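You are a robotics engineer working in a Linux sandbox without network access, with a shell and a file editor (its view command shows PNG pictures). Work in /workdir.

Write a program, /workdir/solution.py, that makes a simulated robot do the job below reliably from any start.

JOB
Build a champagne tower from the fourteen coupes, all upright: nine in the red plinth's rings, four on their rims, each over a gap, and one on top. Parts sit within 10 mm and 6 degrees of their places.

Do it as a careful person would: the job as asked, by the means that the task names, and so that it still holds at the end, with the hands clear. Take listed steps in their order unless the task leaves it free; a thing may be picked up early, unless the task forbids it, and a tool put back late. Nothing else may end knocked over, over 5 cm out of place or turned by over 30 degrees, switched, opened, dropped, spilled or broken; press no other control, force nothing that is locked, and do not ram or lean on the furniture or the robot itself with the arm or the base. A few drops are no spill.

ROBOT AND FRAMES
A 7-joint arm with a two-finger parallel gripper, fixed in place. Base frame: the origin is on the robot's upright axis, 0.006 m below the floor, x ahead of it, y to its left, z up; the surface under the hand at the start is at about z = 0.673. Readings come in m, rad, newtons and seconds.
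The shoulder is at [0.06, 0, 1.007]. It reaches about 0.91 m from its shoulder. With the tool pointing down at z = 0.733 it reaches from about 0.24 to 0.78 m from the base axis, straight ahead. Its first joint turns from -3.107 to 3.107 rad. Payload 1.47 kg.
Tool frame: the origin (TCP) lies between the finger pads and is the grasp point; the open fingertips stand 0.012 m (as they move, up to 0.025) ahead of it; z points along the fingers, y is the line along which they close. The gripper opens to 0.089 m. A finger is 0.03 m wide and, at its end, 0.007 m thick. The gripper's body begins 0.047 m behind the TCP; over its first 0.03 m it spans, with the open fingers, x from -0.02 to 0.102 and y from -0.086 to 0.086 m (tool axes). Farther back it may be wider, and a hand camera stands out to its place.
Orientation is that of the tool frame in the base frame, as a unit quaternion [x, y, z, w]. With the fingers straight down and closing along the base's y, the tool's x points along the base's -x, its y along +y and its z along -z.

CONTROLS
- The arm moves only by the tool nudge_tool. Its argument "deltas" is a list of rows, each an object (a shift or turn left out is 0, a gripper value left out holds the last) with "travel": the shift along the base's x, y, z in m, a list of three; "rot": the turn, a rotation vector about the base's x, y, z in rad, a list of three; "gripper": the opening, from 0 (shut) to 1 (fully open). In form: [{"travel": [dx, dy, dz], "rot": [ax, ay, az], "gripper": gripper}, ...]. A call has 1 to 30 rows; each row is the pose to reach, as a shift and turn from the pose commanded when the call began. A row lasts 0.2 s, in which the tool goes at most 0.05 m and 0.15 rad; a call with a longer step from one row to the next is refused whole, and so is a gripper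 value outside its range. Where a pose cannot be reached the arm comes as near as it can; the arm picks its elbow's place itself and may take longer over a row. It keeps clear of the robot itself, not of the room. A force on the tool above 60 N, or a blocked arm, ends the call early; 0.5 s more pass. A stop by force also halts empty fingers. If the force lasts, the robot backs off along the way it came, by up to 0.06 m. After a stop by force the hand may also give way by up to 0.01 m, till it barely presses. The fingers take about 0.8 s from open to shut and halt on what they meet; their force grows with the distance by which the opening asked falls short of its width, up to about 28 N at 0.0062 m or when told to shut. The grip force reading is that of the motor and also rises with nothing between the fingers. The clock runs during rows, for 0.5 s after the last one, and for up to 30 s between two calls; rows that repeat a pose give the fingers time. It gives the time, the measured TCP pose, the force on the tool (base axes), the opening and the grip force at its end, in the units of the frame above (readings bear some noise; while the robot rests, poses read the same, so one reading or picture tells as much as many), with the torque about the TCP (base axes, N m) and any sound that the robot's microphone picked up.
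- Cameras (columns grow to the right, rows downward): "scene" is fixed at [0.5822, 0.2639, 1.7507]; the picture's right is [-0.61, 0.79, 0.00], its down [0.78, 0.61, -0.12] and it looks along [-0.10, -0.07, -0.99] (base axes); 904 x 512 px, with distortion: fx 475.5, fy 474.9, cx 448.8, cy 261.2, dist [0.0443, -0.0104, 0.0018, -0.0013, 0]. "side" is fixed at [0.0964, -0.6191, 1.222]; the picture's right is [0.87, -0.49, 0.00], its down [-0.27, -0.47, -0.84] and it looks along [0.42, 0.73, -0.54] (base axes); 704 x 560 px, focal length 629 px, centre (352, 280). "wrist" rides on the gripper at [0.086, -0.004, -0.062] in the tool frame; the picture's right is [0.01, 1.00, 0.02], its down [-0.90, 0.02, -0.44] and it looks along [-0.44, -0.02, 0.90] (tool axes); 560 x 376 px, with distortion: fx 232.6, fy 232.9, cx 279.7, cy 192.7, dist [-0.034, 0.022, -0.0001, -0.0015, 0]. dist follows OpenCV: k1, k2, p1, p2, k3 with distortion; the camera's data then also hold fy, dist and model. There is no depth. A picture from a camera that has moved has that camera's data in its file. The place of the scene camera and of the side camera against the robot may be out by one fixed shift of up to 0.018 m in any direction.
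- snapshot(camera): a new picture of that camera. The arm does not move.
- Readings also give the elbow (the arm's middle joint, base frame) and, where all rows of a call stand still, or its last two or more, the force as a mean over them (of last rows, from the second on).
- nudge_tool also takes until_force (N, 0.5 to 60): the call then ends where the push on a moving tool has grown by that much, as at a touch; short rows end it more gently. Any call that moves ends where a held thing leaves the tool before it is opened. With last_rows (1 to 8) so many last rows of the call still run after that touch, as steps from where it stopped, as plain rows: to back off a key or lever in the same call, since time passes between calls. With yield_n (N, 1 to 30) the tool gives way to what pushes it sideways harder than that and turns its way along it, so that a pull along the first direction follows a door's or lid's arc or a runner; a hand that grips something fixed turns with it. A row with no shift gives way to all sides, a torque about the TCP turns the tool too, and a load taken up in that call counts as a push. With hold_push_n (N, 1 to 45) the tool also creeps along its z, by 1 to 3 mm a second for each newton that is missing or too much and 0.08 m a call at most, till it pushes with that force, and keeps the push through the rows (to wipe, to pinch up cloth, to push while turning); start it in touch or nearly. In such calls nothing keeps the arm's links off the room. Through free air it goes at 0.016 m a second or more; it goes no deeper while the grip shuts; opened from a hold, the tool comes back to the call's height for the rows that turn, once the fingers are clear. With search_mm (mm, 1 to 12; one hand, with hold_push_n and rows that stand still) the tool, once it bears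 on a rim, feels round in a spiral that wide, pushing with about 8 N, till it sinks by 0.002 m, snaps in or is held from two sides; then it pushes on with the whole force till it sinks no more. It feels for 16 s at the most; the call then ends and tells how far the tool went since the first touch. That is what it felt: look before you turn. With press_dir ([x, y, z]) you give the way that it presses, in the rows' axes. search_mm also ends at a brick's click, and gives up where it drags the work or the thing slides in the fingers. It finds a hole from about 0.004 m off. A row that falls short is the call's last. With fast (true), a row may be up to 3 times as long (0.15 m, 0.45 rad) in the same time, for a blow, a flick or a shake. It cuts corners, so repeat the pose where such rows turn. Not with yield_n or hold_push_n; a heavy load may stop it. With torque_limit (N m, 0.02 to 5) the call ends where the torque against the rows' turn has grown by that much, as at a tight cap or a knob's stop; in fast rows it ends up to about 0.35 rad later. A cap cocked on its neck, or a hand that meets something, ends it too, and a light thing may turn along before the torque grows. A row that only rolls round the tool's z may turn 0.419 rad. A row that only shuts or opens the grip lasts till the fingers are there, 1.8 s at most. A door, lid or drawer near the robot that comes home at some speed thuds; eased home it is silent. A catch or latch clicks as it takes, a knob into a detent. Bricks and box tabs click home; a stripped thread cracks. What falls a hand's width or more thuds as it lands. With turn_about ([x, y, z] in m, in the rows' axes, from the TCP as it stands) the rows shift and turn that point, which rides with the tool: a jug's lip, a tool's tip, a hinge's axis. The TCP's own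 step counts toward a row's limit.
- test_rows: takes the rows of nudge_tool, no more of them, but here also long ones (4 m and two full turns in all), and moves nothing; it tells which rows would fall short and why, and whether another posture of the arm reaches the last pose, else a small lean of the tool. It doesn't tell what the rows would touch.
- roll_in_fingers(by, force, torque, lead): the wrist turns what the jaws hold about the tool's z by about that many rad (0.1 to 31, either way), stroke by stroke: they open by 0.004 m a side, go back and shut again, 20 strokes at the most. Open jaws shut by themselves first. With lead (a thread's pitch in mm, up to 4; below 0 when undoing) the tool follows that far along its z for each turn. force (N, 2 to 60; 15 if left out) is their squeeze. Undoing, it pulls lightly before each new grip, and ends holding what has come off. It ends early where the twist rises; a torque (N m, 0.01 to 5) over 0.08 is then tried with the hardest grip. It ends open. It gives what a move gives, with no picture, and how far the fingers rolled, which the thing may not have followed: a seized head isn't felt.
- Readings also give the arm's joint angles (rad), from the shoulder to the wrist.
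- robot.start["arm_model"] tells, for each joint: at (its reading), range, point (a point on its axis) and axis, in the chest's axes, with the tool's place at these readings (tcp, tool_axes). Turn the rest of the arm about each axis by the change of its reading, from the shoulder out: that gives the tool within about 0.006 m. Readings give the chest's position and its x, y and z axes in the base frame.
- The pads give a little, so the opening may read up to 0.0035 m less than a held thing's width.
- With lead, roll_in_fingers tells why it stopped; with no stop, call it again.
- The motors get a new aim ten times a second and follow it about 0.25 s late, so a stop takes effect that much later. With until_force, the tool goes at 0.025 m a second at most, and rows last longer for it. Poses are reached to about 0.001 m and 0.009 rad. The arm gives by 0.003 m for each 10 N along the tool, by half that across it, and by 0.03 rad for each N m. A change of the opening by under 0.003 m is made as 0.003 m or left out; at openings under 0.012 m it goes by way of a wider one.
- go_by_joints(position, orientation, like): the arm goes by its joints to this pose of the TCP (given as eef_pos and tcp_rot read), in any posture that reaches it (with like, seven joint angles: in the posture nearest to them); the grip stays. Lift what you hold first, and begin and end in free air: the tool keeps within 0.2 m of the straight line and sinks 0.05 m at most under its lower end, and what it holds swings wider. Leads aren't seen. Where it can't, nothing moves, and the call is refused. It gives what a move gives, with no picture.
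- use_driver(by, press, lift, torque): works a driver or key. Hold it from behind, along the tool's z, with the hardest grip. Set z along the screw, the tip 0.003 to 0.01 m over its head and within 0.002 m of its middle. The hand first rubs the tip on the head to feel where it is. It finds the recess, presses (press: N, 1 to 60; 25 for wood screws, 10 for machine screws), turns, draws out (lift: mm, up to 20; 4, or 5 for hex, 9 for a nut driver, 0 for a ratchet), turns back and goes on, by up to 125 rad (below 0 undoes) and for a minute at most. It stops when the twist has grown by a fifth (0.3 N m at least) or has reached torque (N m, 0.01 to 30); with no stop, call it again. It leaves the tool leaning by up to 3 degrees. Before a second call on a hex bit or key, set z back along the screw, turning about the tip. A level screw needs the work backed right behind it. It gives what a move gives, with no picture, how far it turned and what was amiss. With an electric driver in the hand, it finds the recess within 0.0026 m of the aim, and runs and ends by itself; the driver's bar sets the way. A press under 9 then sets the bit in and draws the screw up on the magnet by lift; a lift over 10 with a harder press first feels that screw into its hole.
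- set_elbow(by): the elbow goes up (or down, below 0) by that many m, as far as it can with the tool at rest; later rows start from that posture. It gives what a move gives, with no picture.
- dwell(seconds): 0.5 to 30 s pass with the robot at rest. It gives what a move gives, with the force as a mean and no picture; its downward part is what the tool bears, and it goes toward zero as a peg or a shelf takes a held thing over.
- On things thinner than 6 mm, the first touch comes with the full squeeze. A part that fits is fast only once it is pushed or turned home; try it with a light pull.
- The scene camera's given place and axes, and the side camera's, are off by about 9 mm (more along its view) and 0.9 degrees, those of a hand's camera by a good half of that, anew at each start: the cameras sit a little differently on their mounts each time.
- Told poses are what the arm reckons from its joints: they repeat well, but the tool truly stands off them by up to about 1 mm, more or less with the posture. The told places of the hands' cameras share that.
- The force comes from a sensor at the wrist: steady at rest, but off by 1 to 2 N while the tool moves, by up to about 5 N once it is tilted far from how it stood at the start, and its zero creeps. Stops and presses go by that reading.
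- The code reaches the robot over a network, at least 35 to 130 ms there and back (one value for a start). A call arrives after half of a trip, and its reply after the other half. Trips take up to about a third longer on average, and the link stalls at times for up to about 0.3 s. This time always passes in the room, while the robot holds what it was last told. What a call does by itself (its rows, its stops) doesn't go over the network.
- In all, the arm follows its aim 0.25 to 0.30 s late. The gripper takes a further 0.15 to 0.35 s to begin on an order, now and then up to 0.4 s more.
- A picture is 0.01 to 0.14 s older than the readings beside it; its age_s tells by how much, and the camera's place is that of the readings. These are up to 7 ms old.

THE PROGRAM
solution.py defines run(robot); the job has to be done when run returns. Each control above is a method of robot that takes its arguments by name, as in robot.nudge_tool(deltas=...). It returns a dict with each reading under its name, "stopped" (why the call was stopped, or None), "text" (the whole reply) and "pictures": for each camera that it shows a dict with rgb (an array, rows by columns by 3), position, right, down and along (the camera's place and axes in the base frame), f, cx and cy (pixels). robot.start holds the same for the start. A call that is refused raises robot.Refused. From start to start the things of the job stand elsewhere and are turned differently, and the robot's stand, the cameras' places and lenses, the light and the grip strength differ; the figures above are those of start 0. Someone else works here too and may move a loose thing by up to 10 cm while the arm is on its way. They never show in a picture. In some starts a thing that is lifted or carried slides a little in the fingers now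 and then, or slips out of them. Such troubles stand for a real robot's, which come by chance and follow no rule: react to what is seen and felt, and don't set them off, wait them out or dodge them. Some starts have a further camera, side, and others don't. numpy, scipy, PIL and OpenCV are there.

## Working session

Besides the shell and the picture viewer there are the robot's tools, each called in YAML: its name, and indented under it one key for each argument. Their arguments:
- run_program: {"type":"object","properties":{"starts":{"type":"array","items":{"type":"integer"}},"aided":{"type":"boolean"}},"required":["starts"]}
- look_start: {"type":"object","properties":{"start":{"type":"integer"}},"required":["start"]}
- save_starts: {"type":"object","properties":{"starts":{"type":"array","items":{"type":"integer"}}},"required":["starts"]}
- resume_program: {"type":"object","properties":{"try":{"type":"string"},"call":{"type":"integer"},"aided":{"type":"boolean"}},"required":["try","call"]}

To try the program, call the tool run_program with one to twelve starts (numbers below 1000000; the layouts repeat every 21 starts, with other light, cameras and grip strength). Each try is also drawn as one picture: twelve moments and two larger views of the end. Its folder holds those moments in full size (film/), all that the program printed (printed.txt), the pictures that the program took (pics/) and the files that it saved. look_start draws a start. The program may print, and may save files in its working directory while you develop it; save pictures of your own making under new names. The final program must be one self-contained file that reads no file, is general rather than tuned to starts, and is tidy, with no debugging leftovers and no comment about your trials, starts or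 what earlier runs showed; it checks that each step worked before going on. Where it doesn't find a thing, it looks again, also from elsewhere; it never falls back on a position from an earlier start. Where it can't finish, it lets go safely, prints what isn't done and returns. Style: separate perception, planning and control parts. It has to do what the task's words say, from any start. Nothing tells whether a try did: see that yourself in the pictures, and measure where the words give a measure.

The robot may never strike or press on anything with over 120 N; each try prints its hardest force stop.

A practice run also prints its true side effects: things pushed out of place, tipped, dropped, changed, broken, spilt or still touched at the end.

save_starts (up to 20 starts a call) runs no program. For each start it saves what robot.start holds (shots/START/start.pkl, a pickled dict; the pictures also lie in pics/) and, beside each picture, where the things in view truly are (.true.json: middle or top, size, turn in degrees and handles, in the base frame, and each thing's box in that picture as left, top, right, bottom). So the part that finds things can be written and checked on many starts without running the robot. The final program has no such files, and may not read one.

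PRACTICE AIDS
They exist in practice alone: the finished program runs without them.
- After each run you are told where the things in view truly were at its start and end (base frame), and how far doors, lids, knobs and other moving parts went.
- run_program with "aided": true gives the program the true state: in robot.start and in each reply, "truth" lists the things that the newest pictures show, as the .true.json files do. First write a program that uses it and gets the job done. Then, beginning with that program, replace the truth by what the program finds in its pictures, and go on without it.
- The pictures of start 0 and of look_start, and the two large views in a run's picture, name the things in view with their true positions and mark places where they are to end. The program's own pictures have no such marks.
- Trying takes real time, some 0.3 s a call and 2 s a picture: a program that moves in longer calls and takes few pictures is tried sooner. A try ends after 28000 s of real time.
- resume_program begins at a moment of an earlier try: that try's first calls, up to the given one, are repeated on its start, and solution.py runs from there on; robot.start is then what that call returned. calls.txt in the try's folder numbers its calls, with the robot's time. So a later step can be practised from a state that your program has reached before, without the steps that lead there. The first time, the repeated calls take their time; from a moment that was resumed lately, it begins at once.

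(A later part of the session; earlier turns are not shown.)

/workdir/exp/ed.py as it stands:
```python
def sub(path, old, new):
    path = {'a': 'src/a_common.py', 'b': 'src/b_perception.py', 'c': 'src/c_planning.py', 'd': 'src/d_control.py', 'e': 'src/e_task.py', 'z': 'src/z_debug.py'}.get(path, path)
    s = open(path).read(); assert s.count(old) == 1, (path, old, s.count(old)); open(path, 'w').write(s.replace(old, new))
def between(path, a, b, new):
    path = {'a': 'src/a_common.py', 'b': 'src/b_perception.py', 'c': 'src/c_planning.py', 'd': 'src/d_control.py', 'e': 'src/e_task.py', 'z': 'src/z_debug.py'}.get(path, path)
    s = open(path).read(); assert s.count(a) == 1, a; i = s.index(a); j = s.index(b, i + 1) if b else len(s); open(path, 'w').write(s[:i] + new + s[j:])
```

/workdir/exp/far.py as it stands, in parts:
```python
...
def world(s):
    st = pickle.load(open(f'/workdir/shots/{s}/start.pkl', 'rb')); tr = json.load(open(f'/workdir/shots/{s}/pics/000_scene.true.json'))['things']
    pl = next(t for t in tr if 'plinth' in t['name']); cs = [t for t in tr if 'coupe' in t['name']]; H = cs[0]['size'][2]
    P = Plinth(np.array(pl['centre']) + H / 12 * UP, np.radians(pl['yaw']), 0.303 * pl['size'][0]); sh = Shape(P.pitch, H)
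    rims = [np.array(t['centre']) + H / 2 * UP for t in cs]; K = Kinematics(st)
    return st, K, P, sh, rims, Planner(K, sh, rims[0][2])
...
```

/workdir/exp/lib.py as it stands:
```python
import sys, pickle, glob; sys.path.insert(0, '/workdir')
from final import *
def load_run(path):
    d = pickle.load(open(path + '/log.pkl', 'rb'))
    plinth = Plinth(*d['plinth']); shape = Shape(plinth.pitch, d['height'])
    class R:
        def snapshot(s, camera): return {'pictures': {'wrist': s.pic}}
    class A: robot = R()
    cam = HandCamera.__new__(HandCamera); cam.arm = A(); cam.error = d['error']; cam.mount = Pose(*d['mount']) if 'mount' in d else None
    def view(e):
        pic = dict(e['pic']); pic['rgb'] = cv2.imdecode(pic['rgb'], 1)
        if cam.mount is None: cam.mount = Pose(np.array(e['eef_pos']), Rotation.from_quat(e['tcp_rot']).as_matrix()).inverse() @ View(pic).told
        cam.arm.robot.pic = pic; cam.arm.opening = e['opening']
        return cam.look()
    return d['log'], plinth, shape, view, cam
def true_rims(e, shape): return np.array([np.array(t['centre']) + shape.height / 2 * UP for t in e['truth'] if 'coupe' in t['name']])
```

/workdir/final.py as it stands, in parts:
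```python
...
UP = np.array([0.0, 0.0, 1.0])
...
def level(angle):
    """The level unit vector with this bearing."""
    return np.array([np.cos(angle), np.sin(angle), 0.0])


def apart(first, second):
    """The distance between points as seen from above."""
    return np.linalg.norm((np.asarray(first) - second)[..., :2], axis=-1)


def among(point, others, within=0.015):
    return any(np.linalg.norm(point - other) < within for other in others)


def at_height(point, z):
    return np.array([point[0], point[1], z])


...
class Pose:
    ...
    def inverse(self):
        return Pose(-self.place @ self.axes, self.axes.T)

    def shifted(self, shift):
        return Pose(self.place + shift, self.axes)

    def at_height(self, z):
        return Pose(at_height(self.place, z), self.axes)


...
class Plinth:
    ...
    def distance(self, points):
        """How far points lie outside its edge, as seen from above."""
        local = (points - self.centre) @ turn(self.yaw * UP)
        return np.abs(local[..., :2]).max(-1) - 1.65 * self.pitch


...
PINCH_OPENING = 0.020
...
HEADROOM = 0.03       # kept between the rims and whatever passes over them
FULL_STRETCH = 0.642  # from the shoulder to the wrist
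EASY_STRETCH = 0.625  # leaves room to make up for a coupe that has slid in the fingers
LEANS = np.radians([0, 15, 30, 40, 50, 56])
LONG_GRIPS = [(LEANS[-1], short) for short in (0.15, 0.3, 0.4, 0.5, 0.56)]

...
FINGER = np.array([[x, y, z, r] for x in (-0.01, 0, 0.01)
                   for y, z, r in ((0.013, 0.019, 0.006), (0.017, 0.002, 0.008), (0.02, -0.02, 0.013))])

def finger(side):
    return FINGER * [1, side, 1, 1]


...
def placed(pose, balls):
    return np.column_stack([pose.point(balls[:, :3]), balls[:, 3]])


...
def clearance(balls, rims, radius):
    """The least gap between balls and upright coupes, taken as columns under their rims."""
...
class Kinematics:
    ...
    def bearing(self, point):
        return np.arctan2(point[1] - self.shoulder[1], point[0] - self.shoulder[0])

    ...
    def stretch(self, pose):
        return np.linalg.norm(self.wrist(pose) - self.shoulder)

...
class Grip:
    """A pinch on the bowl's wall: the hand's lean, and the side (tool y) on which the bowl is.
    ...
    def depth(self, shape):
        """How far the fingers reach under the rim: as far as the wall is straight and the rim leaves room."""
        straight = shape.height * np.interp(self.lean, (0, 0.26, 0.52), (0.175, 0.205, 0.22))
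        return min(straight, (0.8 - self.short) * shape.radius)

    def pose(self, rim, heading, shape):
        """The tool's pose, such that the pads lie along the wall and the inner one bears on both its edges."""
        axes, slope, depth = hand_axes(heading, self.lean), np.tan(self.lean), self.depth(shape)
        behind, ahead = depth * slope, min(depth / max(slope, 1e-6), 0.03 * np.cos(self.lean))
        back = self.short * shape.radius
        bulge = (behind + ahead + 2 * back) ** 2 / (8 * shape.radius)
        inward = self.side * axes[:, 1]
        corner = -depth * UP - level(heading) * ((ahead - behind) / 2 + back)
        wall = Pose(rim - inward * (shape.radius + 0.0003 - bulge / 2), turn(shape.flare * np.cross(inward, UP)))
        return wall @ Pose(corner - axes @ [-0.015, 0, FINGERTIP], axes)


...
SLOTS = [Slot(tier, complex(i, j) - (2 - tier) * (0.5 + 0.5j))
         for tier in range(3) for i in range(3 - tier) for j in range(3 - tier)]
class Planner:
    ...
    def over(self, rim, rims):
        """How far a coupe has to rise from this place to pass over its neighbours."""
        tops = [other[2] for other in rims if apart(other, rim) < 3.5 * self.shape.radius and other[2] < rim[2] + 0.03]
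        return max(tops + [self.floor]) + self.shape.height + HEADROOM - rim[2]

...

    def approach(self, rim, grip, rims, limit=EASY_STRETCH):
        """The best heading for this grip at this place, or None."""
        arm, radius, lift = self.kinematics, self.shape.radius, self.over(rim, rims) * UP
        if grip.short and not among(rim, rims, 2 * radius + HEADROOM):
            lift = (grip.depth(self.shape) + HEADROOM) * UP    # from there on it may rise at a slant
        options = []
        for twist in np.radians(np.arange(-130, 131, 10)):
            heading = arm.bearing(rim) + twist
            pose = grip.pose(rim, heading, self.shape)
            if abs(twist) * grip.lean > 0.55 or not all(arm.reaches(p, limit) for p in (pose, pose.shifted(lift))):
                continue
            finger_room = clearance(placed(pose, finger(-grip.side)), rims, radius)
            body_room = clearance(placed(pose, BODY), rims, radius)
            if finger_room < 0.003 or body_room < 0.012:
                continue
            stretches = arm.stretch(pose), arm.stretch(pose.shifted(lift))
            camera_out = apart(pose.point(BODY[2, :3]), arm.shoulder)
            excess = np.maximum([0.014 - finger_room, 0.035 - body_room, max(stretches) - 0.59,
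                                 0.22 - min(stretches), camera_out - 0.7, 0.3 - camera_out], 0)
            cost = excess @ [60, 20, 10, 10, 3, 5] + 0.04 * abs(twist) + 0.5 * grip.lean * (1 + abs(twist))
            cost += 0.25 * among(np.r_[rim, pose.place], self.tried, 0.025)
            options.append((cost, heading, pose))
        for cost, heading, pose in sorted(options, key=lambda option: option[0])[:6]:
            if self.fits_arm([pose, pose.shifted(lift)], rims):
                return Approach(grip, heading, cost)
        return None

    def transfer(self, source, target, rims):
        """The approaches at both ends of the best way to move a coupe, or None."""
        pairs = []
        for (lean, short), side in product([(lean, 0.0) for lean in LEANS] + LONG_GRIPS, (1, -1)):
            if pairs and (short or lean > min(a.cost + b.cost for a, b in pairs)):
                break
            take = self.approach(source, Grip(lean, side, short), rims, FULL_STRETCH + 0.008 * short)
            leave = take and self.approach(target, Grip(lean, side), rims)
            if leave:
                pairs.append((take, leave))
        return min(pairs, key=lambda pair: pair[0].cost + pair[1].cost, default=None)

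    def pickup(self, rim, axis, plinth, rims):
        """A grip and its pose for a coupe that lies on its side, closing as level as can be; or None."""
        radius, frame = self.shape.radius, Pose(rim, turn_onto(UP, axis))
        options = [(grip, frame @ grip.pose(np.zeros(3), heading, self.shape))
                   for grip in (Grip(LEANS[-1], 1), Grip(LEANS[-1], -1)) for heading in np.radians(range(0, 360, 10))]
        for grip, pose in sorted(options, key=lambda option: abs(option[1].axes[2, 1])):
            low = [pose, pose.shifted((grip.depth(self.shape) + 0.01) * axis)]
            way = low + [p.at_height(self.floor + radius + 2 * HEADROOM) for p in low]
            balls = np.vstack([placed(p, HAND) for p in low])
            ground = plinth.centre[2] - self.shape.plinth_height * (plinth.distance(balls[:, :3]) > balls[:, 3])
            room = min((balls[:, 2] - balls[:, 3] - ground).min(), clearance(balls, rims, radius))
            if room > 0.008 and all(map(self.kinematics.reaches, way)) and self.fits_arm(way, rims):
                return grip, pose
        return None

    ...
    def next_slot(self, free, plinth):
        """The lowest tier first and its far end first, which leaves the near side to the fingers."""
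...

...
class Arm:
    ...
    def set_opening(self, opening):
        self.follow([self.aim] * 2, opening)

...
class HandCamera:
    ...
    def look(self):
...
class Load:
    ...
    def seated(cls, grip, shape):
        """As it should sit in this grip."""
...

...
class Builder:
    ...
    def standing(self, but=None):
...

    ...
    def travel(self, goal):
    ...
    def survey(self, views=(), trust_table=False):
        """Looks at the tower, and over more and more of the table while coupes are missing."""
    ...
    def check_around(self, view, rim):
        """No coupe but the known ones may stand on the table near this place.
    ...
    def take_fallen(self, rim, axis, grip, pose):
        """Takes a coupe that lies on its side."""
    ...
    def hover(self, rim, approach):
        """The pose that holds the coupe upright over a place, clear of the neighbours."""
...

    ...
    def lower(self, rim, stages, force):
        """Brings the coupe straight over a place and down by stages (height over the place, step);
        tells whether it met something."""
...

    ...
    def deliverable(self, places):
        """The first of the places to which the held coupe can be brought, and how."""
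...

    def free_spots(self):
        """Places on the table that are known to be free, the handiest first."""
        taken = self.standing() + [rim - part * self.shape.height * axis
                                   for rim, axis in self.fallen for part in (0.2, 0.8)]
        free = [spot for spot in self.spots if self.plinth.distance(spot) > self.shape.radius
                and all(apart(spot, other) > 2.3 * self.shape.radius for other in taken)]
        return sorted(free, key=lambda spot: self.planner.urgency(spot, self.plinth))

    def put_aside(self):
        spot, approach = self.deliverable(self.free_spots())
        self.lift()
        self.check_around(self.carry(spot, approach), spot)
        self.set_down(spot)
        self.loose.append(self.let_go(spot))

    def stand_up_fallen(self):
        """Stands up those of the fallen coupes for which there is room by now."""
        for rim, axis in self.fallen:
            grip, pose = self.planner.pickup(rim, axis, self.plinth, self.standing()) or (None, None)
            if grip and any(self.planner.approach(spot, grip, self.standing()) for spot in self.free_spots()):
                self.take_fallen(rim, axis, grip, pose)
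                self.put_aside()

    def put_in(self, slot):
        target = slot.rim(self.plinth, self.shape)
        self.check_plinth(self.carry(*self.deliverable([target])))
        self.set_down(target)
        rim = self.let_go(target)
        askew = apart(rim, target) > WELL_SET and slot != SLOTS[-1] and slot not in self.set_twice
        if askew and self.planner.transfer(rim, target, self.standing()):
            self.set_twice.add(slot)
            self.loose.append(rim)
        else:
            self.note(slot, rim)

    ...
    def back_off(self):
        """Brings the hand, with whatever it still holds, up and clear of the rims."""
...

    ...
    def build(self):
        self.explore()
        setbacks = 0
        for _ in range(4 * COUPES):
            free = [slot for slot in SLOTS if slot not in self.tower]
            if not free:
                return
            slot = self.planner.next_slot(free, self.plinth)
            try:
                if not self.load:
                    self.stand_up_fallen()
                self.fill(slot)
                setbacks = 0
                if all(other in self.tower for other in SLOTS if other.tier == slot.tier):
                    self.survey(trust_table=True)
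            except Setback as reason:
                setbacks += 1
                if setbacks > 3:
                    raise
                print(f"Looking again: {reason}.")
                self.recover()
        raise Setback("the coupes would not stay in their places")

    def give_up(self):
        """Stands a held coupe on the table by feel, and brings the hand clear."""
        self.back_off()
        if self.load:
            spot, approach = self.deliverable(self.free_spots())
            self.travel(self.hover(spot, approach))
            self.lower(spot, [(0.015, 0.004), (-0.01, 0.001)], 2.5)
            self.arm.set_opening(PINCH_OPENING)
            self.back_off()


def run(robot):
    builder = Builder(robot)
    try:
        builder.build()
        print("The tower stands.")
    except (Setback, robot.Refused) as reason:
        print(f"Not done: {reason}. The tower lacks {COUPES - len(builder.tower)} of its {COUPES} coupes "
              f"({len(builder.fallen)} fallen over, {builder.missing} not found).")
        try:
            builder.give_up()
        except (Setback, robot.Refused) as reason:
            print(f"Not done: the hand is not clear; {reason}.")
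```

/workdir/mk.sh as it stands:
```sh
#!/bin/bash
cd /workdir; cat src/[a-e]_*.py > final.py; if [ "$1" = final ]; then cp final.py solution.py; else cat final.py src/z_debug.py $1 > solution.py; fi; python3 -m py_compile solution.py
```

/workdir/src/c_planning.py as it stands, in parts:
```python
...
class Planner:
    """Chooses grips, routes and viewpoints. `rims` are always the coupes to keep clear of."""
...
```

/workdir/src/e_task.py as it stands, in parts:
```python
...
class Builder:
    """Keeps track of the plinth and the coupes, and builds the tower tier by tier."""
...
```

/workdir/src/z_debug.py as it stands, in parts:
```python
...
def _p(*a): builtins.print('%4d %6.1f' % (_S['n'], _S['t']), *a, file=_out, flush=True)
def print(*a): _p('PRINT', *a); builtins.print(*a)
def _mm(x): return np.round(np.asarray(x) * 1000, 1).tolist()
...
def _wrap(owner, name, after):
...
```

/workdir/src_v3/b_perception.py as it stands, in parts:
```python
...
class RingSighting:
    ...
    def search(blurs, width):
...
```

View /tmp/v.png

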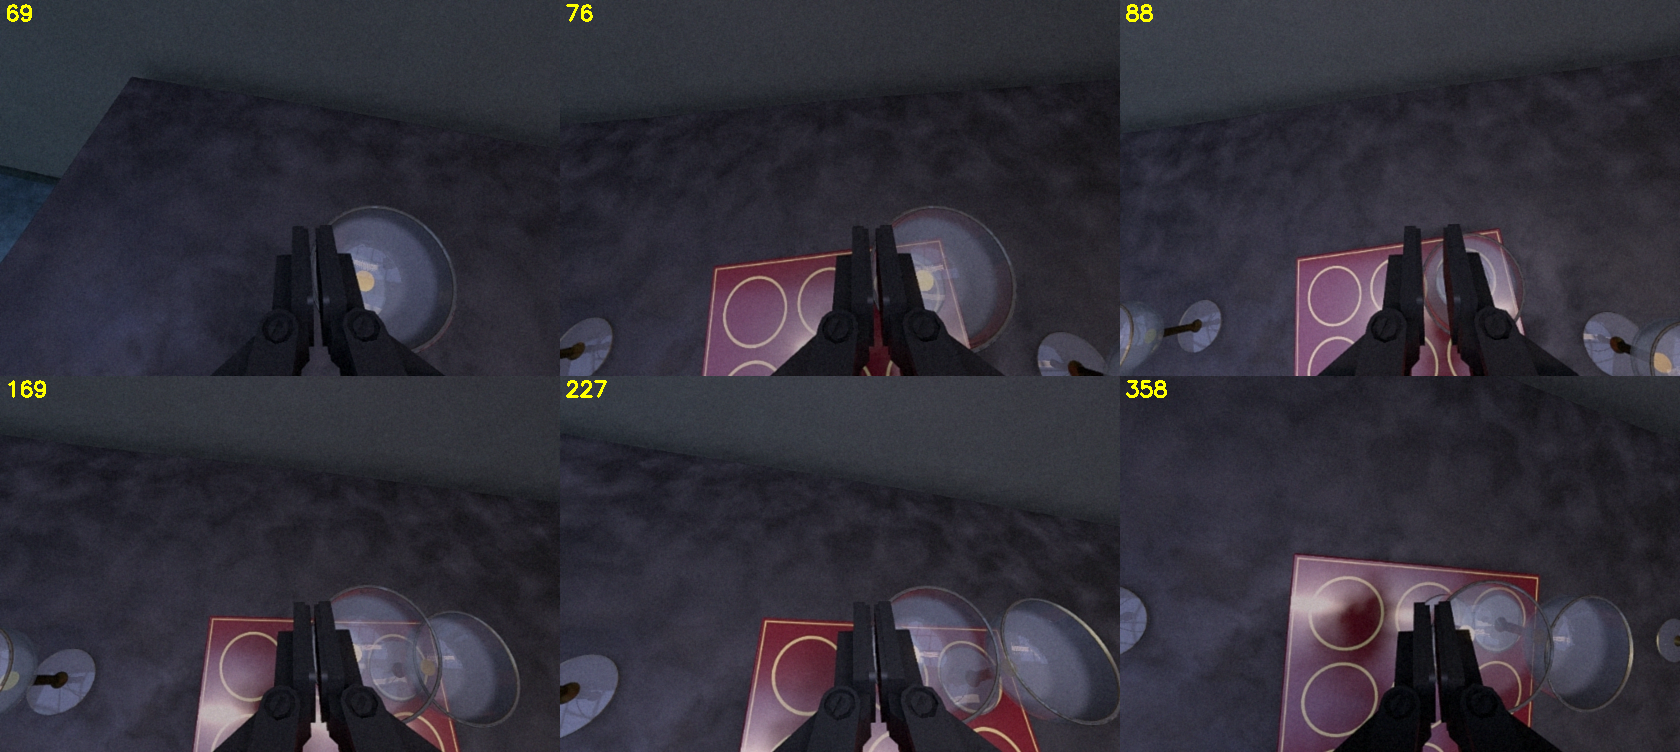

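```bash
cd /workdir && grep -E 'CHOOSE|held|PRINT|TOUCH|stand 1 0.015' runs/030_start10/out.txt | cut -c1-150 | tail -n +80; cat > exp/leans.py <<'E'
import glob, re, collections, numpy as np
cnt = collections.Counter(); err = collections.defaultdict(list); where = collections.defaultdict(set)
for f in sorted(glob.glob('runs/02[0-7]_*/out.txt')):
    lean = None
    for l in open(f):
        m = re.search(r'CHOOSE (\d+).* lean (\d+)', l)
        if m: lean = int(m[2]); cnt[lean] += 1; where[lean].add(f.split('/')[1])
        m = re.search(r'held .* sup ([\d.]+) true-est \[(.*)\]', l)
        if m and lean is not None: err[lean].append((float(m[1]), np.linalg.norm(eval(m[2])[:2])))
for k in sorted(cnt):
    e = np.array(err[k]); print(k, cnt[k], len(e), len(e) and (np.percentile(e[:, 0], [1, 10, 50]).round(2), np.percentile(e[:, 1], [50, 90, 99]).round(1)), sorted(where[k]) if k >= 50 else '')
E
python3 exp/leans.py; ls runs | cut -d_ -f1 | uniq -c | tail -14
```

```text
 379  534.6 CHOOSE 2 [600.2, -427.4, 828.0] lean 56 side 1 short 0.30 tw 0 cost 0.89
 388  546.9 held moved [1.3, -2.9, -4.9] turned 1.9 tilt 1.8 sup 0.41 true-est [1.4, 1.0, 0.6] tilt 1
 392  551.7 held moved [2.1, -0.6, -3.6] turned 1.9 tilt 2.0 sup 0.34 true-est [1.5, 2.0, 1.8] tilt 2
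 394  557.0 held moved [0.7, -0.7, -1.0] turned 0.9 tilt 0.8 sup 0.33 true-est [0.6, 2.7, 2.3] tilt 3
 416  589.7 TOUCH True sank 5.1 [-0.07, -0.1, 0.56, 0.85]
 417  589.7 held moved [-2.5, 1.4, 1.9] turned 4.2 tilt 4.3 sup 0.36 true-est [-0.3, 2.3, -0.1] tilt 4
 419  592.0 held moved [1.5, -1.1, -0.5] turned 4.0 tilt 0.6 sup 0.34 true-est [1.1, 2.0, 0.6] tilt 4
 440  622.2 TOUCH True sank 4.8 [-0.01, 0.33, 0.79, 0.82]
 441  622.2 held moved [0.1, 0.0, -0.1] turned 0.1 tilt 0.1 sup 0.31 true-est [1.1, 1.8, 0.7] tilt 4
 442  622.2 held moved [-1.6, 1.3, 0.8] turned 3.7 tilt 3.9 sup 0.34 true-est [-0.0, 1.7, -0.2] tilt 4
 444  624.7 held moved [1.5, -1.3, -1.0] turned 3.0 tilt 1.2 sup 0.33 true-est [0.6, 1.5, 1.0] tilt 4
 470  662.0 TOUCH True sank 6.4 [0.06, 0.06, 2.53, 3.57]
 471  662.0 held moved [-1.3, 1.1, 1.1] turned 2.4 tilt 2.5 sup 0.37 true-est [0.2, 1.5, 0.1] tilt 3
 474  665.6 stand 1 0.015 [-0.3, 0.3, 0.0] sup 0.41 true-est [-0.0, 1.8, 0.3] tilt 0
 474  665.6 stand 1 0.015 [-4.2, 0.9, 0.0] sup 0.29 true-est [3.9, 1.2, -7.7] tilt 0
 476  667.7 stand 1 0.015 [0.0, 0.6, 0.0] sup 0.30 true-est [-0.3, 1.5, 0.3] tilt 0
 476  667.7 stand 1 0.015 [-15.6, 0.9, 0.0] sup 0.07 true-est [15.3, 1.2, -50.4] tilt 0
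 476  667.7 CHOOSE 3 [548.2, 247.1, 828.0] lean 56 side 1 short 0.15 tw 0 cost 0.49
 484  679.7 held moved [2.7, -0.0, -5.3] turned 1.7 tilt 1.7 sup 0.37 true-est [-0.3, 0.8, 0.5] tilt 2
 488  684.6 held moved [0.4, -0.2, -0.6] turned 1.5 tilt 1.4 sup 0.38 true-est [0.8, 1.8, 0.8] tilt 0
 490  690.1 held moved [0.5, -0.4, -0.3] turned 1.5 tilt 1.4 sup 0.35 true-est [1.4, 2.2, 0.5] tilt 1
 511  721.6 TOUCH True sank 4.9 [0.23, 0.23, 3.22, 3.48]
 512  721.6 held moved [-0.2, 0.3, 0.1] turned 0.8 tilt 0.6 sup 0.37 true-est [1.8, 2.1, 1.3] tilt 2
 515  725.0 stand 1 0.015 [0.0, -0.6, 0.0] sup 0.35 true-est [1.7, 2.1, 1.3] tilt 2
 515  725.0 stand 1 0.015 [-2.7, 3.6, 0.0] sup 0.26 true-est [4.4, -2.1, -6.7] tilt 2
 517  727.1 stand 1 0.015 [0.0, -0.3, 0.0] sup 0.30 true-est [1.7, 1.8, 1.3] tilt 2
 517  727.1 stand 1 0.015 [-4.8, 2.1, 0.0] sup 0.12 true-est [6.5, -0.6, -49.4] tilt 2
 517  727.1 PRINT END OF TEST
 517  727.1 PRINT The tower stands.
0 37 108 (array([0.49, 0.53, 0.58]), array([0.5, 1.2, 1.6])) 
15 2 6 (array([0.5 , 0.5 , 0.54]), array([0.5, 1.4, 1.5])) 
30 8 23 (array([0.54, 0.56, 0.61]), array([0.7, 1.1, 1.4])) 
40 5 17 (array([0.37, 0.41, 0.44]), array([1.1, 1.6, 2.1])) 
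50 3 12 (array([0.41, 0.41, 0.48]), array([1. , 1.9, 2. ])) ['027_start13', '027_start3', '027_start8']
     12 016
     12 017
      5 018
      1 019
      1 020
      3 021
      1 022
      1 023
      4 024
     12 025
      6 027
     10 028
     12 029
      5 030
```

```bash
cd /workdir && sed -i "s#runs/02\[0-7\]_\*#runs/0[12][0-8]_*#" exp/leans.py && python3 exp/leans.py; cat exp/far2.py; ls exp shots | head -120
```

```text
0 475 1756 (array([0.42, 0.49, 0.56]), array([0.8, 1.5, 3. ])) 
15 40 145 (array([0.44, 0.47, 0.52]), array([0.6, 1.2, 1.6])) 
30 48 185 (array([0.47, 0.51, 0.58]), array([0.7, 1.3, 1.6])) 
40 28 118 (array([0.39, 0.44, 0.52]), array([0.8, 1.7, 2.1])) 
50 15 66 (array([0.4 , 0.44, 0.52]), array([1. , 1.9, 2.4])) ['013_start19', '016_start11', '016_start13', '016_start14', '016_start3', '016_start8', '017_start24', '017_start40', '017_start8', '027_start13', '027_start3', '027_start8', '028_start11', '028_start14']
import sys; sys.path.insert(0, '/workdir/exp')
from far import *
for s in (8, 3, 19, 14):
    st, K, P, sh, rims, PL = world(s); far = max(rims, key=lambda r: apart(r, K.shoulder)); b = K.bearing(far); rest = [r for r in rims if r is not far]
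    t = PL.next_slot(SLOTS, P).rim(P, sh); out = []
    for r in np.arange(0.87, 0.935, 0.005):
        a = PL.transfer(at_height(K.shoulder + r * level(b), far[2]), t, rest)
        out.append('%.3f:%s' % (r, a and '%.2f/%d' % (a[0].grip.short, round(np.degrees(a[0].heading - b)))))
    print(s, *out)
exp:
base.py
cal.pkl
ed.py
far.py
far2.py
g0.py
g1.py
g2.py
g3.py
g4.py
g5.py
g6.py
g7.py
i1.py
i2.py
i3.py
i4.py
l1.py
l2.py
leans.py
lib.py
margins.py
moved.py
p1.py
pic.py
s1.py
s2.py
slides.py
t1.py
t2.py
t3.py
t4.py
t5.py
towers.py
v1.py
verify.py

shots:
0
1
10
100
101
102
103
104
105
106
107
108
109
11
110
111
12
13
14
15
16
17
18
19
2
20
21
22
23
24
25
26
27
28
29
3
30
31
32
33
34
35
36
37
38
39
4
5
6
7
8
9
```

```bash
cd /workdir && cat exp/ed.py && diff src_v5/c_planning.py src/c_planning.py; diff src_v5/e_task.py src/e_task.py; cat exp/far.py
```

```text
def sub(path, old, new):
    path = {'a': 'src/a_common.py', 'b': 'src/b_perception.py', 'c': 'src/c_planning.py', 'd': 'src/d_control.py', 'e': 'src/e_task.py', 'z': 'src/z_debug.py'}.get(path, path)
    s = open(path).read(); assert s.count(old) == 1, (path, old, s.count(old)); open(path, 'w').write(s.replace(old, new))
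def between(path, a, b, new):
    path = {'a': 'src/a_common.py', 'b': 'src/b_perception.py', 'c': 'src/c_planning.py', 'd': 'src/d_control.py', 'e': 'src/e_task.py', 'z': 'src/z_debug.py'}.get(path, path)
    s = open(path).read(); assert s.count(a) == 1, a; i = s.index(a); j = s.index(b, i + 1) if b else len(s); open(path, 'w').write(s[:i] + new + s[j:])
9a10
> LONG_GRIPS = [(LEANS[-1], short) for short in (0.15, 0.3, 0.4, 0.5, 0.56)]
113c114,116
<     """A pinch on the bowl's wall: the hand's lean, and the side (tool y) on which the bowl is."""
---
>     """A pinch on the bowl's wall: the hand's lean, and the side (tool y) on which the bowl is.
>     At the end of the arm's reach the hand stops `short` by a share of the radius; the shutting
>     fingers then draw the bowl in, which tilts the coupe a little."""
115a119,123
>     short: float = 0.0
> 
>     @property
>     def opening(self):
>         return PINCH_OPENING + 0.014 * bool(self.short)
118,119c126,128
<         """How far the fingers reach under the rim: as far as the wall is straight."""
<         return shape.height * np.interp(self.lean, (0, 0.26, 0.52), (0.175, 0.205, 0.22))
---
>         """How far the fingers reach under the rim: as far as the wall is straight and the rim leaves room."""
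>         straight = shape.height * np.interp(self.lean, (0, 0.26, 0.52), (0.175, 0.205, 0.22))
>         return min(straight, (0.8 - self.short) * shape.radius)
125c134,135
<         bulge = (behind + ahead) ** 2 / (8 * shape.radius)
---
>         back = self.short * shape.radius
>         bulge = (behind + ahead + 2 * back) ** 2 / (8 * shape.radius)
127c137
<         corner = -depth * UP - level(heading) * (ahead - behind) / 2
---
>         corner = -depth * UP - level(heading) * ((ahead - behind) / 2 + back)
179a190,191
>         if grip.short and not among(rim, rims, 2 * radius + HEADROOM):
>             lift = (grip.depth(self.shape) + HEADROOM) * UP    # from there on it may rise at a slant
205,206c217,218
<         for lean, side in product(LEANS, (1, -1)):
<             if pairs and lean > min(a.cost + b.cost for a, b in pairs):
---
>         for (lean, short), side in product([(lean, 0.0) for lean in LEANS] + LONG_GRIPS, (1, -1)):
>             if pairs and (short or lean > min(a.cost + b.cost for a, b in pairs)):
208c220
<             take = self.approach(source, Grip(lean, side), rims, FULL_STRETCH)
---
>             take = self.approach(source, Grip(lean, side, short), rims, FULL_STRETCH + 0.008 * short)
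252c264
<             if self.kinematics.stretch(pose) < 0.645:
---
>             if self.kinematics.stretch(pose) < 0.6468:
25a26,31
>     @classmethod
>     def seated(cls, grip, shape):
>         """As it should sit in this grip."""
>         coupe = grip.pose(np.zeros(3), 0.0, shape).inverse()
>         return cls(coupe.place, coupe.axes[:, 2], coupe.place * [1, 0, 1], grip)
> 
272c278
<         self.arm.set_opening(PINCH_OPENING)
---
>         self.arm.set_opening(approach.grip.opening)
279c285
<         self.pinch(pose.shifted(seen - rim), seen, UP, approach.grip)
---
>         self.pinch(pose.shifted(seen - rim), UP, approach.grip)
294c300
<         self.pinch(pose.shifted(seen - rim), seen, axis, grip)
---
>         self.pinch(pose.shifted(seen - rim), axis, grip)
298c304
<     def pinch(self, pose, rim, axis, grip):
---
>     def pinch(self, pose, axis, grip):
304,305c310
<                 middle = pose.inverse().point(rim)
<                 self.load = Load(middle, axis @ pose.axes, middle * [1, 0, 1], grip)
---
>                 self.load = Load.seated(replace(grip, short=0.0), self.shape)
307c312
<             self.arm.set_opening(max(PINCH_OPENING, self.arm.opening + 0.006))
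---
>             self.arm.set_opening(max(grip.opening, self.arm.opening + 0.006))
324c329
<             self.arm.move(self.arm.aim.shifted(self.rise() * UP), 0.02)
---
>             self.arm.move(self.planner.raised(self.arm.aim, self.arm.aim.place[2] + self.rise()), 0.02)
import sys, time, json; sys.path.insert(0, '/workdir/exp')
from lib import *
def world(s):
    st = pickle.load(open(f'/workdir/shots/{s}/start.pkl', 'rb')); tr = json.load(open(f'/workdir/shots/{s}/pics/000_scene.true.json'))['things']
    pl = next(t for t in tr if 'plinth' in t['name']); cs = [t for t in tr if 'coupe' in t['name']]; H = cs[0]['size'][2]
    P = Plinth(np.array(pl['centre']) + H / 12 * UP, np.radians(pl['yaw']), 0.303 * pl['size'][0]); sh = Shape(P.pitch, H)
    rims = [np.array(t['centre']) + H / 2 * UP for t in cs]; K = Kinematics(st)
    return st, K, P, sh, rims, Planner(K, sh, rims[0][2])
if __name__ == '__main__':
    for s in range(21):
        st, K, P, sh, rims, PL = world(s); far = max(rims, key=lambda r: apart(r, K.shoulder)); b = K.bearing(far); out = []
        for lean, lift in ((56, sh.height + 0.03), (56, 0.05), (65, sh.height + 0.03), (65, 0.05), (72, 0.05)):
            g = Grip(np.radians(lean), 1)
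            ok = [r for r in np.arange(0.8, 1.05, 0.003) if all(K.reaches(g.pose(at_height(K.shoulder + r * level(b), far[2]), b, sh).shifted(z * UP)) for z in (0, lift))]
            out.append('%.3f' % max(ok, default=0))
        print(s, 'rim z %.3f' % far[2], 'farthest', np.round(sorted(apart(np.array(rims), K.shoulder))[-3:], 3), 'limits', out)
```

```bash
cd /workdir && cat > /tmp/e.py <<'E'
import sys; sys.path.insert(0, 'exp')
from ed import *
sub('c', "LONG_GRIPS = [(LEANS[-1], short) for short in (0.15, 0.3, 0.4, 0.5, 0.56)]\n", "")
sub('c', "FULL_STRETCH = 0.642  # from the shoulder to the wrist\nEASY_STRETCH = 0.625  # leaves room to make up for a coupe that has slid in the fingers\n",
 "FULL_STRETCH = 0.642  # from the shoulder to the wrist\nEASY_STRETCH = 0.625  # leaves room to make up for a coupe that has slid in the fingers\nLAST_STRETCH = 0.6468\n")
sub('c', '''    def pose(self, rim, heading, shape):
        """The tool's pose, such''', '''    def pose(self, rim, heading, shape, shut=False):
        """The tool's pose, such''')
sub('c', "        back = self.short * shape.radius\n", "        back = 0.0 if shut else self.short * shape.radius\n")
between('c', "    def approach(self, rim, grip, rims, limit=EASY_STRETCH):", "        options = []\n        for twist", '''    def approach(self, rim, grip, rims, limit=EASY_STRETCH, rise=None):
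        """The best heading for this grip at this place and for the way straight up from it, or None."""
        arm, radius, lift = self.kinematics, self.shape.radius, (rise or self.over(rim, rims)) * UP
''')
sub('c', "clearance(placed(pose, finger(-grip.side)), rims, radius)", "clearance(placed(pose, finger(-grip.side, grip.opening)), rims, radius)")
sub('c', '''def finger(side):
    return FINGER * [1, side, 1, 1]''', '''def finger(side, opening=PINCH_OPENING):
    return (FINGER + [0, (opening - PINCH_OPENING) / 2, 0, 0]) * [1, side, 1, 1]''')
between('c', "        for (lean, short), side in product(", "            leave = take and", '''        for lean, side in product(LEANS, (1, -1)):
            if pairs and lean > min(a.cost + b.cost for a, b in pairs):
                break
            take = self.approach(source, Grip(lean, side), rims, FULL_STRETCH)
''')
sub('c', "    def pickup(self, rim, axis, plinth, rims):", '''    def too_far(self, rim):
        """Whether a coupe there takes the steepest lean, at which a finger hides its stem from the camera."""
        pose = Grip(LEANS[-2], 1).pose(rim, self.kinematics.bearing(rim), self.shape)
        return max(self.kinematics.stretch(pose.shifted(z * UP)) for z in (0, self.over(rim, []))) > FULL_STRETCH

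    def long_reach(self, rim, rims):
        """The approach that stops the least short of a coupe that is too far, or None.
        One that stands free needs to go up only a little before it can rise at a slant."""
        alone = not among(rim, rims, 2 * self.shape.radius + HEADROOM)
        for short, side in product((0.15, 0.3, 0.4, 0.5, 0.56), (1, -1)):
            grip = Grip(LEANS[-1], side, short)
            take = self.approach(rim, grip, rims, LAST_STRETCH, grip.depth(self.shape) + HEADROOM if alone else None)
            if take:
                return take
        return None

    def pickup(self, rim, axis, plinth, rims):''')
sub('e', "coupe = grip.pose(np.zeros(3), 0.0, shape).inverse()", "coupe = grip.pose(np.zeros(3), 0.0, shape, shut=True).inverse()")
sub('e', "Load.seated(replace(grip, short=0.0), self.shape)", "Load.seated(grip, self.shape)")
sub('e', '''if self.plinth.distance(spot) > self.shape.radius
                and all(apart(spot, other) > 2.3''', '''if self.plinth.distance(spot) > self.shape.radius
                and not self.planner.too_far(spot)
                and all(apart(spot, other) > 2.3''')
sub('e', "    def put_aside(self):", '''    def has_spot_for(self, grip):
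        return any(self.planner.approach(spot, grip, self.standing()) for spot in self.free_spots())

    def put_aside(self):''')
between('e', "    def stand_up_fallen(self):", "    def put_in(self, slot):", '''    def put_aside_by_feel(self):
        """For a coupe that can't be measured well in the fingers."""
        spot, approach = self.deliverable(self.free_spots())
        self.travel(self.hover(spot, approach))
        self.check_around(self.camera.look(), spot)
        self.lower(spot, [(0.015, 0.004), (-0.01, 0.001)], 2.5)
        self.arm.set_opening(approach.grip.opening)
        self.loose.append(spot)
        self.back_off()

    def stand_up_fallen(self):
        """Stands up those of the fallen coupes for which there is room by now."""
        for rim, axis in self.fallen:
            grip, pose = self.planner.pickup(rim, axis, self.plinth, self.standing()) or (None, None)
            if grip and self.has_spot_for(grip):
                self.take_fallen(rim, axis, grip, pose)
                self.put_aside()

    def bring_nearer(self):
        """Moves a coupe that is too far to a free spot, and looks how it stands there."""
        for rim in filter(self.planner.too_far, self.loose):
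            approach = self.planner.long_reach(rim, self.standing(but=rim))
            if approach and self.has_spot_for(approach.grip):
                self.take(rim, approach)
                self.put_aside_by_feel()
                self.survey()
                return

''')
sub('e', '''                    self.stand_up_fallen()
''', '''                    self.stand_up_fallen()
                    self.bring_nearer()
''')
between('e', "    def give_up(self):", "\n\ndef run(robot)", '''    def give_up(self):
        """Brings the hand clear and stands a held coupe on the table."""
        self.back_off()
        if self.load:
            self.put_aside_by_feel()
''')
E
python3 /tmp/e.py && ./mk.sh && cat > exp/far2.py <<'E'
import sys; sys.path.insert(0, '/workdir/exp')
from far import *
for s in (8, 3, 19, 14):
    st, K, P, sh, rims, PL = world(s); far = max(rims, key=lambda r: apart(r, K.shoulder)); b = K.bearing(far); rest = [r for r in rims if r is not far]
    t = PL.next_slot(SLOTS, P).rim(P, sh); out = []
    for r in np.arange(0.85, 0.935, 0.005):
        p = at_height(K.shoulder + r * level(b), far[2]); a = PL.transfer(p, t, rest); l = PL.too_far(p) and PL.long_reach(p, rest)
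        out.append('%.3f:%s/%s' % (r, a and round(np.degrees(a[0].grip.lean)), l and l.grip.short))
    print(s, *out)
for s in list(range(40)) + list(range(100, 112)):
    st, K, P, sh, rims, PL = world(s); n = sum(map(PL.too_far, rims))
    if n: print('too far at start', s, n)
E
python3 exp/far2.py; awk 'length>120' final.py
```

```text
8 0.850:50/False 0.855:50/False 0.860:50/False 0.865:50/False 0.870:50/False 0.875:50/0.15 0.880:50/0.15 0.885:56/0.15 0.890:56/0.15 0.895:None/0.15 0.900:None/0.15 0.905:None/0.15 0.910:None/0.3 0.915:None/0.4 0.920:None/0.5 0.925:None/0.56 0.930:None/None 0.935:None/None
3 0.850:50/False 0.855:50/False 0.860:50/False 0.865:50/False 0.870:50/False 0.875:50/0.15 0.880:50/0.15 0.885:56/0.15 0.890:None/0.15 0.895:None/0.15 0.900:None/0.3 0.905:None/0.4 0.910:None/0.5 0.915:None/0.5 0.920:None/None 0.925:None/None 0.930:None/None 0.935:None/None
19 0.850:50/False 0.855:50/0.15 0.860:50/0.15 0.865:56/0.15 0.870:56/0.15 0.875:None/0.15 0.880:None/0.15 0.885:None/0.15 0.890:None/0.15 0.895:None/0.15 0.900:None/0.15 0.905:None/0.3 0.910:None/0.4 0.915:None/0.4 0.920:None/0.5 0.925:None/0.56 0.930:None/None 0.935:None/None
14 0.850:50/False 0.855:50/False 0.860:50/False 0.865:50/False 0.870:50/False 0.875:50/False 0.880:50/0.15 0.885:56/0.15 0.890:None/0.15 0.895:None/0.15 0.900:None/0.3 0.905:None/0.4 0.910:None/0.5 0.915:None/0.56 0.920:None/None 0.925:None/None 0.930:None/None 0.935:None/None
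too far at start 8 1
too far at start 29 1
```

```bash
cd /workdir && cat > exp/i4.py <<'E'
# injection: some coupes count as too far and are brought nearer with long grips
_far = []
Planner.too_far = lambda p, rim: among(rim, _far)
def _lr(p, rim, rims):
    short = (0.56, 0.56, 0.5, 0.4, 0.3)[len(_S['b'].tower)]
    for side in ((1, -1) if len(_S['b'].tower) % 2 else (-1, 1)):
        take = p.approach(rim, Grip(LEANS[-1], side, short), rims, LAST_STRETCH)
        if take: return take
Planner.long_reach = _lr
_f = Builder.fill
def _fi(b, slot):
    if len(b.tower) >= 4:
        print('END OF TEST'); b.tower = dict.fromkeys(SLOTS, b.plinth.centre); b.survey = lambda **k: 0; return
    _f(b, slot)
    _far.append(max((r for r in b.loose if not among(r, _far + b.spots, 0.03) and b.planner.long_reach(r, b.standing(but=r))), key=lambda r: apart(r, b.arm.kinematics.shoulder)))
Builder.fill = _fi
def _bn(r, b):
    if len(b.spots) > 1: _p('NEARER', [(_mm(min(apart(s, l) for l in b.loose))) for s in b.spots], 'max tilt', max(t['tilt'] for t in _S['truth'] if 'coupe' in t['name']))
_wrap(Builder, 'bring_nearer', _bn)
E
./mk.sh exp/i4.py
```

```text
(no output)
```

run_program:
  starts: [3,8,10,12,19]
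  aided: true

```text
start 3: the program ran to its end; ended at 646 s after 445 calls; force stops 0; side effects: none; picture: runs/031_start3/film.png
truly, at the start (base frame, m): red plinth middle [0.659, 0.19, 0.699], turned 79.0 degrees; champagne coupe middle [0.396, 0.72, 0.74], turned 22.0 degrees; champagne coupe middle [0.441, 0.131, 0.74], turned -107.0 degrees; champagne coupe middle [0.722, 0.46, 0.74], turned -40.0 degrees; champagne coupe middle [0.428, -0.163, 0.74], turned 99.0 degrees; champagne coupe middle [0.593, 0.649, 0.74], turned -157.0 degrees; champagne coupe middle [0.606, -0.245, 0.74], turned -116.0 degrees; champagne coupe middle [0.4, 0.295, 0.74], turned -39.0 degrees; champagne coupe middle [0.403, -0.061, 0.74], turned -70.0 degrees; champagne coupe middle [0.471, 0.572, 0.74], turned 79.0 degrees; champagne coupe middle [0.524, -0.042, 0.74], turned -99.0 degrees; champagne coupe middle [0.565, 0.441, 0.74], turned -86.0 degrees; champagne coupe middle [0.645, -0.067, 0.74], turned -7.0 degrees; champagne coupe middle [0.356, 0.549, 0.74], turned -70.0 degrees; champagne coupe middle [0.473, -0.32, 0.74], turned 22.0 degrees
truly, at the end (base frame, m): red plinth middle [0.659, 0.19, 0.699], turned 79.0 degrees; champagne coupe middle [0.677, 0.278, 0.756], turned 19.0 degrees; champagne coupe middle [0.441, 0.131, 0.74], turned -107.0 degrees; champagne coupe middle [0.765, 0.261, 0.756], turned -56.0 degrees; champagne coupe middle [0.428, -0.163, 0.74], turned 99.0 degrees; champagne coupe middle [0.747, 0.173, 0.756], turned 169.0 degrees; champagne coupe middle [0.606, -0.245, 0.74], turned -116.0 degrees; champagne coupe middle [0.4, 0.295, 0.74], turned -39.0 degrees; champagne coupe middle [0.403, -0.061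, 0.74], turned -70.0 degrees; champagne coupe middle [0.73, 0.085, 0.756], turned 58.0 degrees; champagne coupe middle [0.524, -0.042, 0.74], turned -99.0 degrees; champagne coupe middle [0.723, 0.46, 0.74], turned -104.0 degrees; champagne coupe middle [0.645, -0.067, 0.74], turned -7.0 degrees; champagne coupe middle [0.356, 0.549, 0.74], turned -70.0 degrees; champagne coupe middle [0.473, -0.32, 0.74], turned 22.0 degrees; lantern post middle [0.507, -0.68, 0.826], turned -88.0 degrees
END OF TEST
The tower stands.

start 8: the program ran to its end; ended at 672 s after 455 calls; force stops 0; side effects: none; picture: runs/031_start8/film.png
truly, at the start (base frame, m): red plinth middle [0.454, 0.294, 0.8], turned 1.0 degrees; champagne coupe middle [0.273, 0.466, 0.839], turned 142.0 degrees; champagne coupe middle [0.259, 0.195, 0.839], turned 159.0 degrees; champagne coupe middle [0.385, 0.488, 0.839], turned 1.0 degrees; champagne coupe middle [0.444, 0.063, 0.839], turned -82.0 degrees; champagne coupe middle [0.678, 0.409, 0.839], turned 69.0 degrees; champagne coupe middle [0.575, 0.033, 0.839], turned 19.0 degrees; champagne coupe middle [0.314, 0.579, 0.839], turned -86.0 degrees; champagne coupe middle [0.341, 0.092, 0.839], turned -133.0 degrees; champagne coupe middle [0.423, 0.628, 0.839], turned -92.0 degrees; champagne coupe middle [0.325, -0.042, 0.839], turned 105.0 degrees; champagne coupe middle [0.586, 0.703, 0.839], turned 16.0 degrees; champagne coupe middle [0.451, -0.071, 0.839], turned 76.0 degrees; champagne coupe middle [0.532, 0.49, 0.839], turned 159.0 degrees; champagne coupe middle [0.553, -0.072, 0.839], turned 66.0 degrees
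truly, at the end (base frame, m): red plinth middle [0.454, 0.294, 0.8], turned 1.0 degrees; champagne coupe middle [0.273, 0.466, 0.839], turned 142.0 degrees; champagne coupe middle [0.259, 0.195, 0.839], turned 159.0 degrees; champagne coupe middle [0.385, 0.488, 0.839], turned 1.0 degrees; champagne coupe middle [0.444, 0.063, 0.839], turned -82.0 degrees; champagne coupe middle [0.538, 0.298, 0.854], turned 93.0 degrees; champagne coupe middle [0.575, 0.033, 0.839], turned 19.0 degrees; champagne coupe middle [0.586, 0.703, 0.839], turned -93.0 degrees; champagne coupe middle [0.341, 0.092, 0.839], turned -133.0 degrees; champagne coupe middle [0.453, 0.382, 0.854], turned -79.0 degrees; champagne coupe middle [0.325, -0.042, 0.839], turned 105.0 degrees; champagne coupe middle [0.539, 0.382, 0.854], turned 0.0 degrees; champagne coupe middle [0.451, -0.071, 0.839], turned 76.0 degrees; champagne coupe middle [0.542, 0.212, 0.854], turned 125.0 degrees; champagne coupe middle [0.553, -0.072, 0.839], turned 66.0 degrees
END OF TEST
The tower stands.

start 10: the program ran to its end; ended at 753 s after 520 calls; force stops 0; side effects: none; picture: runs/031_start10/film.png
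truly, at the start (base frame, m): red plinth middle [0.535, 0.001, 0.742], turned -170.0 degrees; champagne coupe middle [0.34, 0.093, 0.781], turned 27.0 degrees; champagne coupe middle [0.41, -0.204, 0.781], turned 168.0 degrees; champagne coupe middle [0.649, 0.339, 0.781], turned 148.0 degrees; champagne coupe middle [0.335, -0.119, 0.781], turned -103.0 degrees; champagne coupe middle [0.383, 0.476, 0.781], turned -55.0 degrees; champagne coupe middle [0.562, -0.193, 0.781], turned -94.0 degrees; champagne coupe middle [0.238, 0.33, 0.781], turned 78.0 degrees; champagne coupe middle [0.381, -0.364, 0.781], turned -45.0 degrees; champagne coupe middle [0.287, 0.204, 0.781], turned -113.0 degrees; champagne coupe middle [0.472, -0.336, 0.781], turned 58.0 degrees; champagne coupe middle [0.548, 0.248, 0.781], turned 110.0 degrees; champagne coupe middle [0.639, -0.316, 0.781], turned -52.0 degrees; champagne coupe middle [0.24, 0.429, 0.781], turned 2.0 degrees; champagne coupe middle [0.601, -0.427, 0.781], turned 31.0 degrees
truly, at the end (base frame, m): red plinth middle [0.535, 0.001, 0.742], turned -170.0 degrees; champagne coupe middle [0.34, 0.093, 0.781], turned 27.0 degrees; champagne coupe middle [0.41, -0.204, 0.781], turned 168.0 degrees; champagne coupe middle [0.548, -0.07, 0.797], turned 79.0 degrees; champagne coupe middle [0.335, -0.119, 0.781], turned -103.0 degrees; champagne coupe middle [0.56, -0.195, 0.781], turned -148.0 degrees; champagne coupe middle [0.617, -0.055, 0.797], turned -81.0 degrees; champagne coupe middle [0.238, 0.33, 0.781], turned 78.0 degrees; champagne coupe middle [0.381, -0.364, 0.781], turned -45.0 degrees; champagne coupe middle [0.287, 0.204, 0.781], turned -113.0 degrees; champagne coupe middle [0.472, -0.336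, 0.781], turned 58.0 degrees; champagne coupe middle [0.548, 0.248, 0.781], turned 110.0 degrees; champagne coupe middle [0.592, 0.084, 0.797], turned -35.0 degrees; champagne coupe middle [0.24, 0.429, 0.781], turned 2.0 degrees; champagne coupe middle [0.606, 0.014, 0.797], turned 86.0 degrees
Looking again: a coupe is not where it was.
END OF TEST
The tower stands.

start 12: the program ran to its end; ended at 671 s after 441 calls; force stops 0; side effects: none; picture: runs/031_start12/film.png
truly, at the start (base frame, m): red plinth middle [0.4, 0.165, 0.839], turned 50.0 degrees; champagne coupe middle [0.166, 0.237, 0.887], turned 25.0 degrees; champagne coupe middle [0.457, -0.073, 0.887], turned 152.0 degrees; champagne coupe middle [0.295, 0.345, 0.887], turned -74.0 degrees; champagne coupe middle [0.638, 0.3, 0.887], turned -156.0 degrees; champagne coupe middle [0.471, 0.359, 0.887], turned 164.0 degrees; champagne coupe middle [0.629, 0.096, 0.887], turned 50.0 degrees; champagne coupe middle [0.102, 0.323, 0.887], turned 133.0 degrees; champagne coupe middle [0.611, -0.17, 0.887], turned 96.0 degrees; champagne coupe middle [0.204, 0.615, 0.887], turned 80.0 degrees; champagne coupe middle [0.591, -0.019, 0.887], turned 137.0 degrees; champagne coupe middle [0.327, 0.457, 0.887], turned 37.0 degrees; champagne coupe middle [0.75, 0.196, 0.887], turned 45.0 degrees; champagne coupe middle [0.014, 0.474, 0.887], turned -155.0 degrees; champagne coupe middle [0.744, -0.034, 0.887], turned -21.0 degrees
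truly, at the end (base frame, m): red plinth middle [0.4, 0.165, 0.839], turned 50.0 degrees; champagne coupe middle [0.166, 0.237, 0.887], turned 25.0 degrees; champagne coupe middle [0.457, -0.073, 0.887], turned 152.0 degrees; champagne coupe middle [0.295, 0.345, 0.887], turned -74.0 degrees; champagne coupe middle [0.388, 0.287, 0.906], turned -143.0 degrees; champagne coupe middle [0.471, 0.359, 0.887], turned 164.0 degrees; champagne coupe middle [0.629, 0.096, 0.887], turned 50.0 degrees; champagne coupe middle [0.102, 0.323, 0.887], turned 133.0 degrees; champagne coupe middle [0.75, 0.195, 0.887], turned 146.0 degrees; champagne coupe middle [0.468, 0.11, 0.906], turned -28.0 degrees; champagne coupe middle [0.591, -0.019, 0.887], turned 137.0 degrees; champagne coupe middle [0.327, 0.457, 0.887], turned 37.0 degrees; champagne coupe middle [0.522, 0.177, 0.906], turned 49.0 degrees; champagne coupe middle [0.014, 0.474, 0.887], turned -155.0 degrees; champagne coupe middle [0.455, 0.232, 0.906], turned -44.0 degrees
END OF TEST
The tower stands.

start 19: the program ran to its end; ended at 899 s after 573 calls; force stops 0; side effects: none; picture: runs/031_start19/film.png
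truly, at the start (base frame, m): red plinth middle [0.431, 0.109, 0.856], turned -47.0 degrees; champagne coupe middle [0.093, 0.234, 0.902], turned -39.0 degrees; champagne coupe middle [0.528, -0.144, 0.902], turned -154.0 degrees; champagne coupe middle [0.521, 0.408, 0.902], turned 139.0 degrees; champagne coupe middle [0.884, -0.064, 0.902], turned -81.0 degrees; champagne coupe middle [0.186, 0.174, 0.902], turned 46.0 degrees; champagne coupe middle [0.685, 0.0, 0.902], turned 129.0 degrees; champagne coupe middle [0.258, 0.316, 0.902], turned -153.0 degrees; champagne coupe middle [0.58, -0.275, 0.902], turned -141.0 degrees; champagne coupe middle [0.192, 0.526, 0.902], turned -53.0 degrees; champagne coupe middle [0.694, -0.188, 0.902], turned 130.0 degrees; champagne coupe middle [0.351, 0.46, 0.902], turned -169.0 degrees; champagne coupe middle [0.681, 0.216, 0.902], turned -170.0 degrees; champagne coupe middle [0.024, 0.409, 0.902], turned 140.0 degrees; champagne coupe middle [0.779, -0.265, 0.902], turned 94.0 degrees
truly, at the end (base frame, m): red plinth middle [0.431, 0.109, 0.856], turned -47.0 degrees; champagne coupe middle [0.093, 0.234, 0.902], turned -39.0 degrees; champagne coupe middle [0.528, -0.144, 0.902], turned -154.0 degrees; champagne coupe middle [0.884, -0.065, 0.902], turned 72.0 degrees; champagne coupe middle [0.436, 0.241, 0.92], turned -96.0 degrees; champagne coupe middle [0.186, 0.174, 0.902], turned 46.0 degrees; champagne coupe middle [0.685, 0.0, 0.902], turned 129.0 degrees; champagne coupe middle [0.258, 0.316, 0.902], turned -153.0 degrees; champagne coupe middle [0.58, -0.275, 0.902], turned -141.0 degrees; champagne coupe middle [0.192, 0.526, 0.902], turned -53.0 degrees; champagne coupe middle [0.569, 0.101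, 0.92], turned -169.0 degrees; champagne coupe middle [0.351, 0.46, 0.902], turned -169.0 degrees; champagne coupe middle [0.495, 0.04, 0.92], turned -149.0 degrees; champagne coupe middle [0.024, 0.409, 0.902], turned 140.0 degrees; champagne coupe middle [0.501, 0.176, 0.92], turned 177.0 degrees
Looking again: the coupe met something on its way down.
END OF TEST
The tower stands.
```

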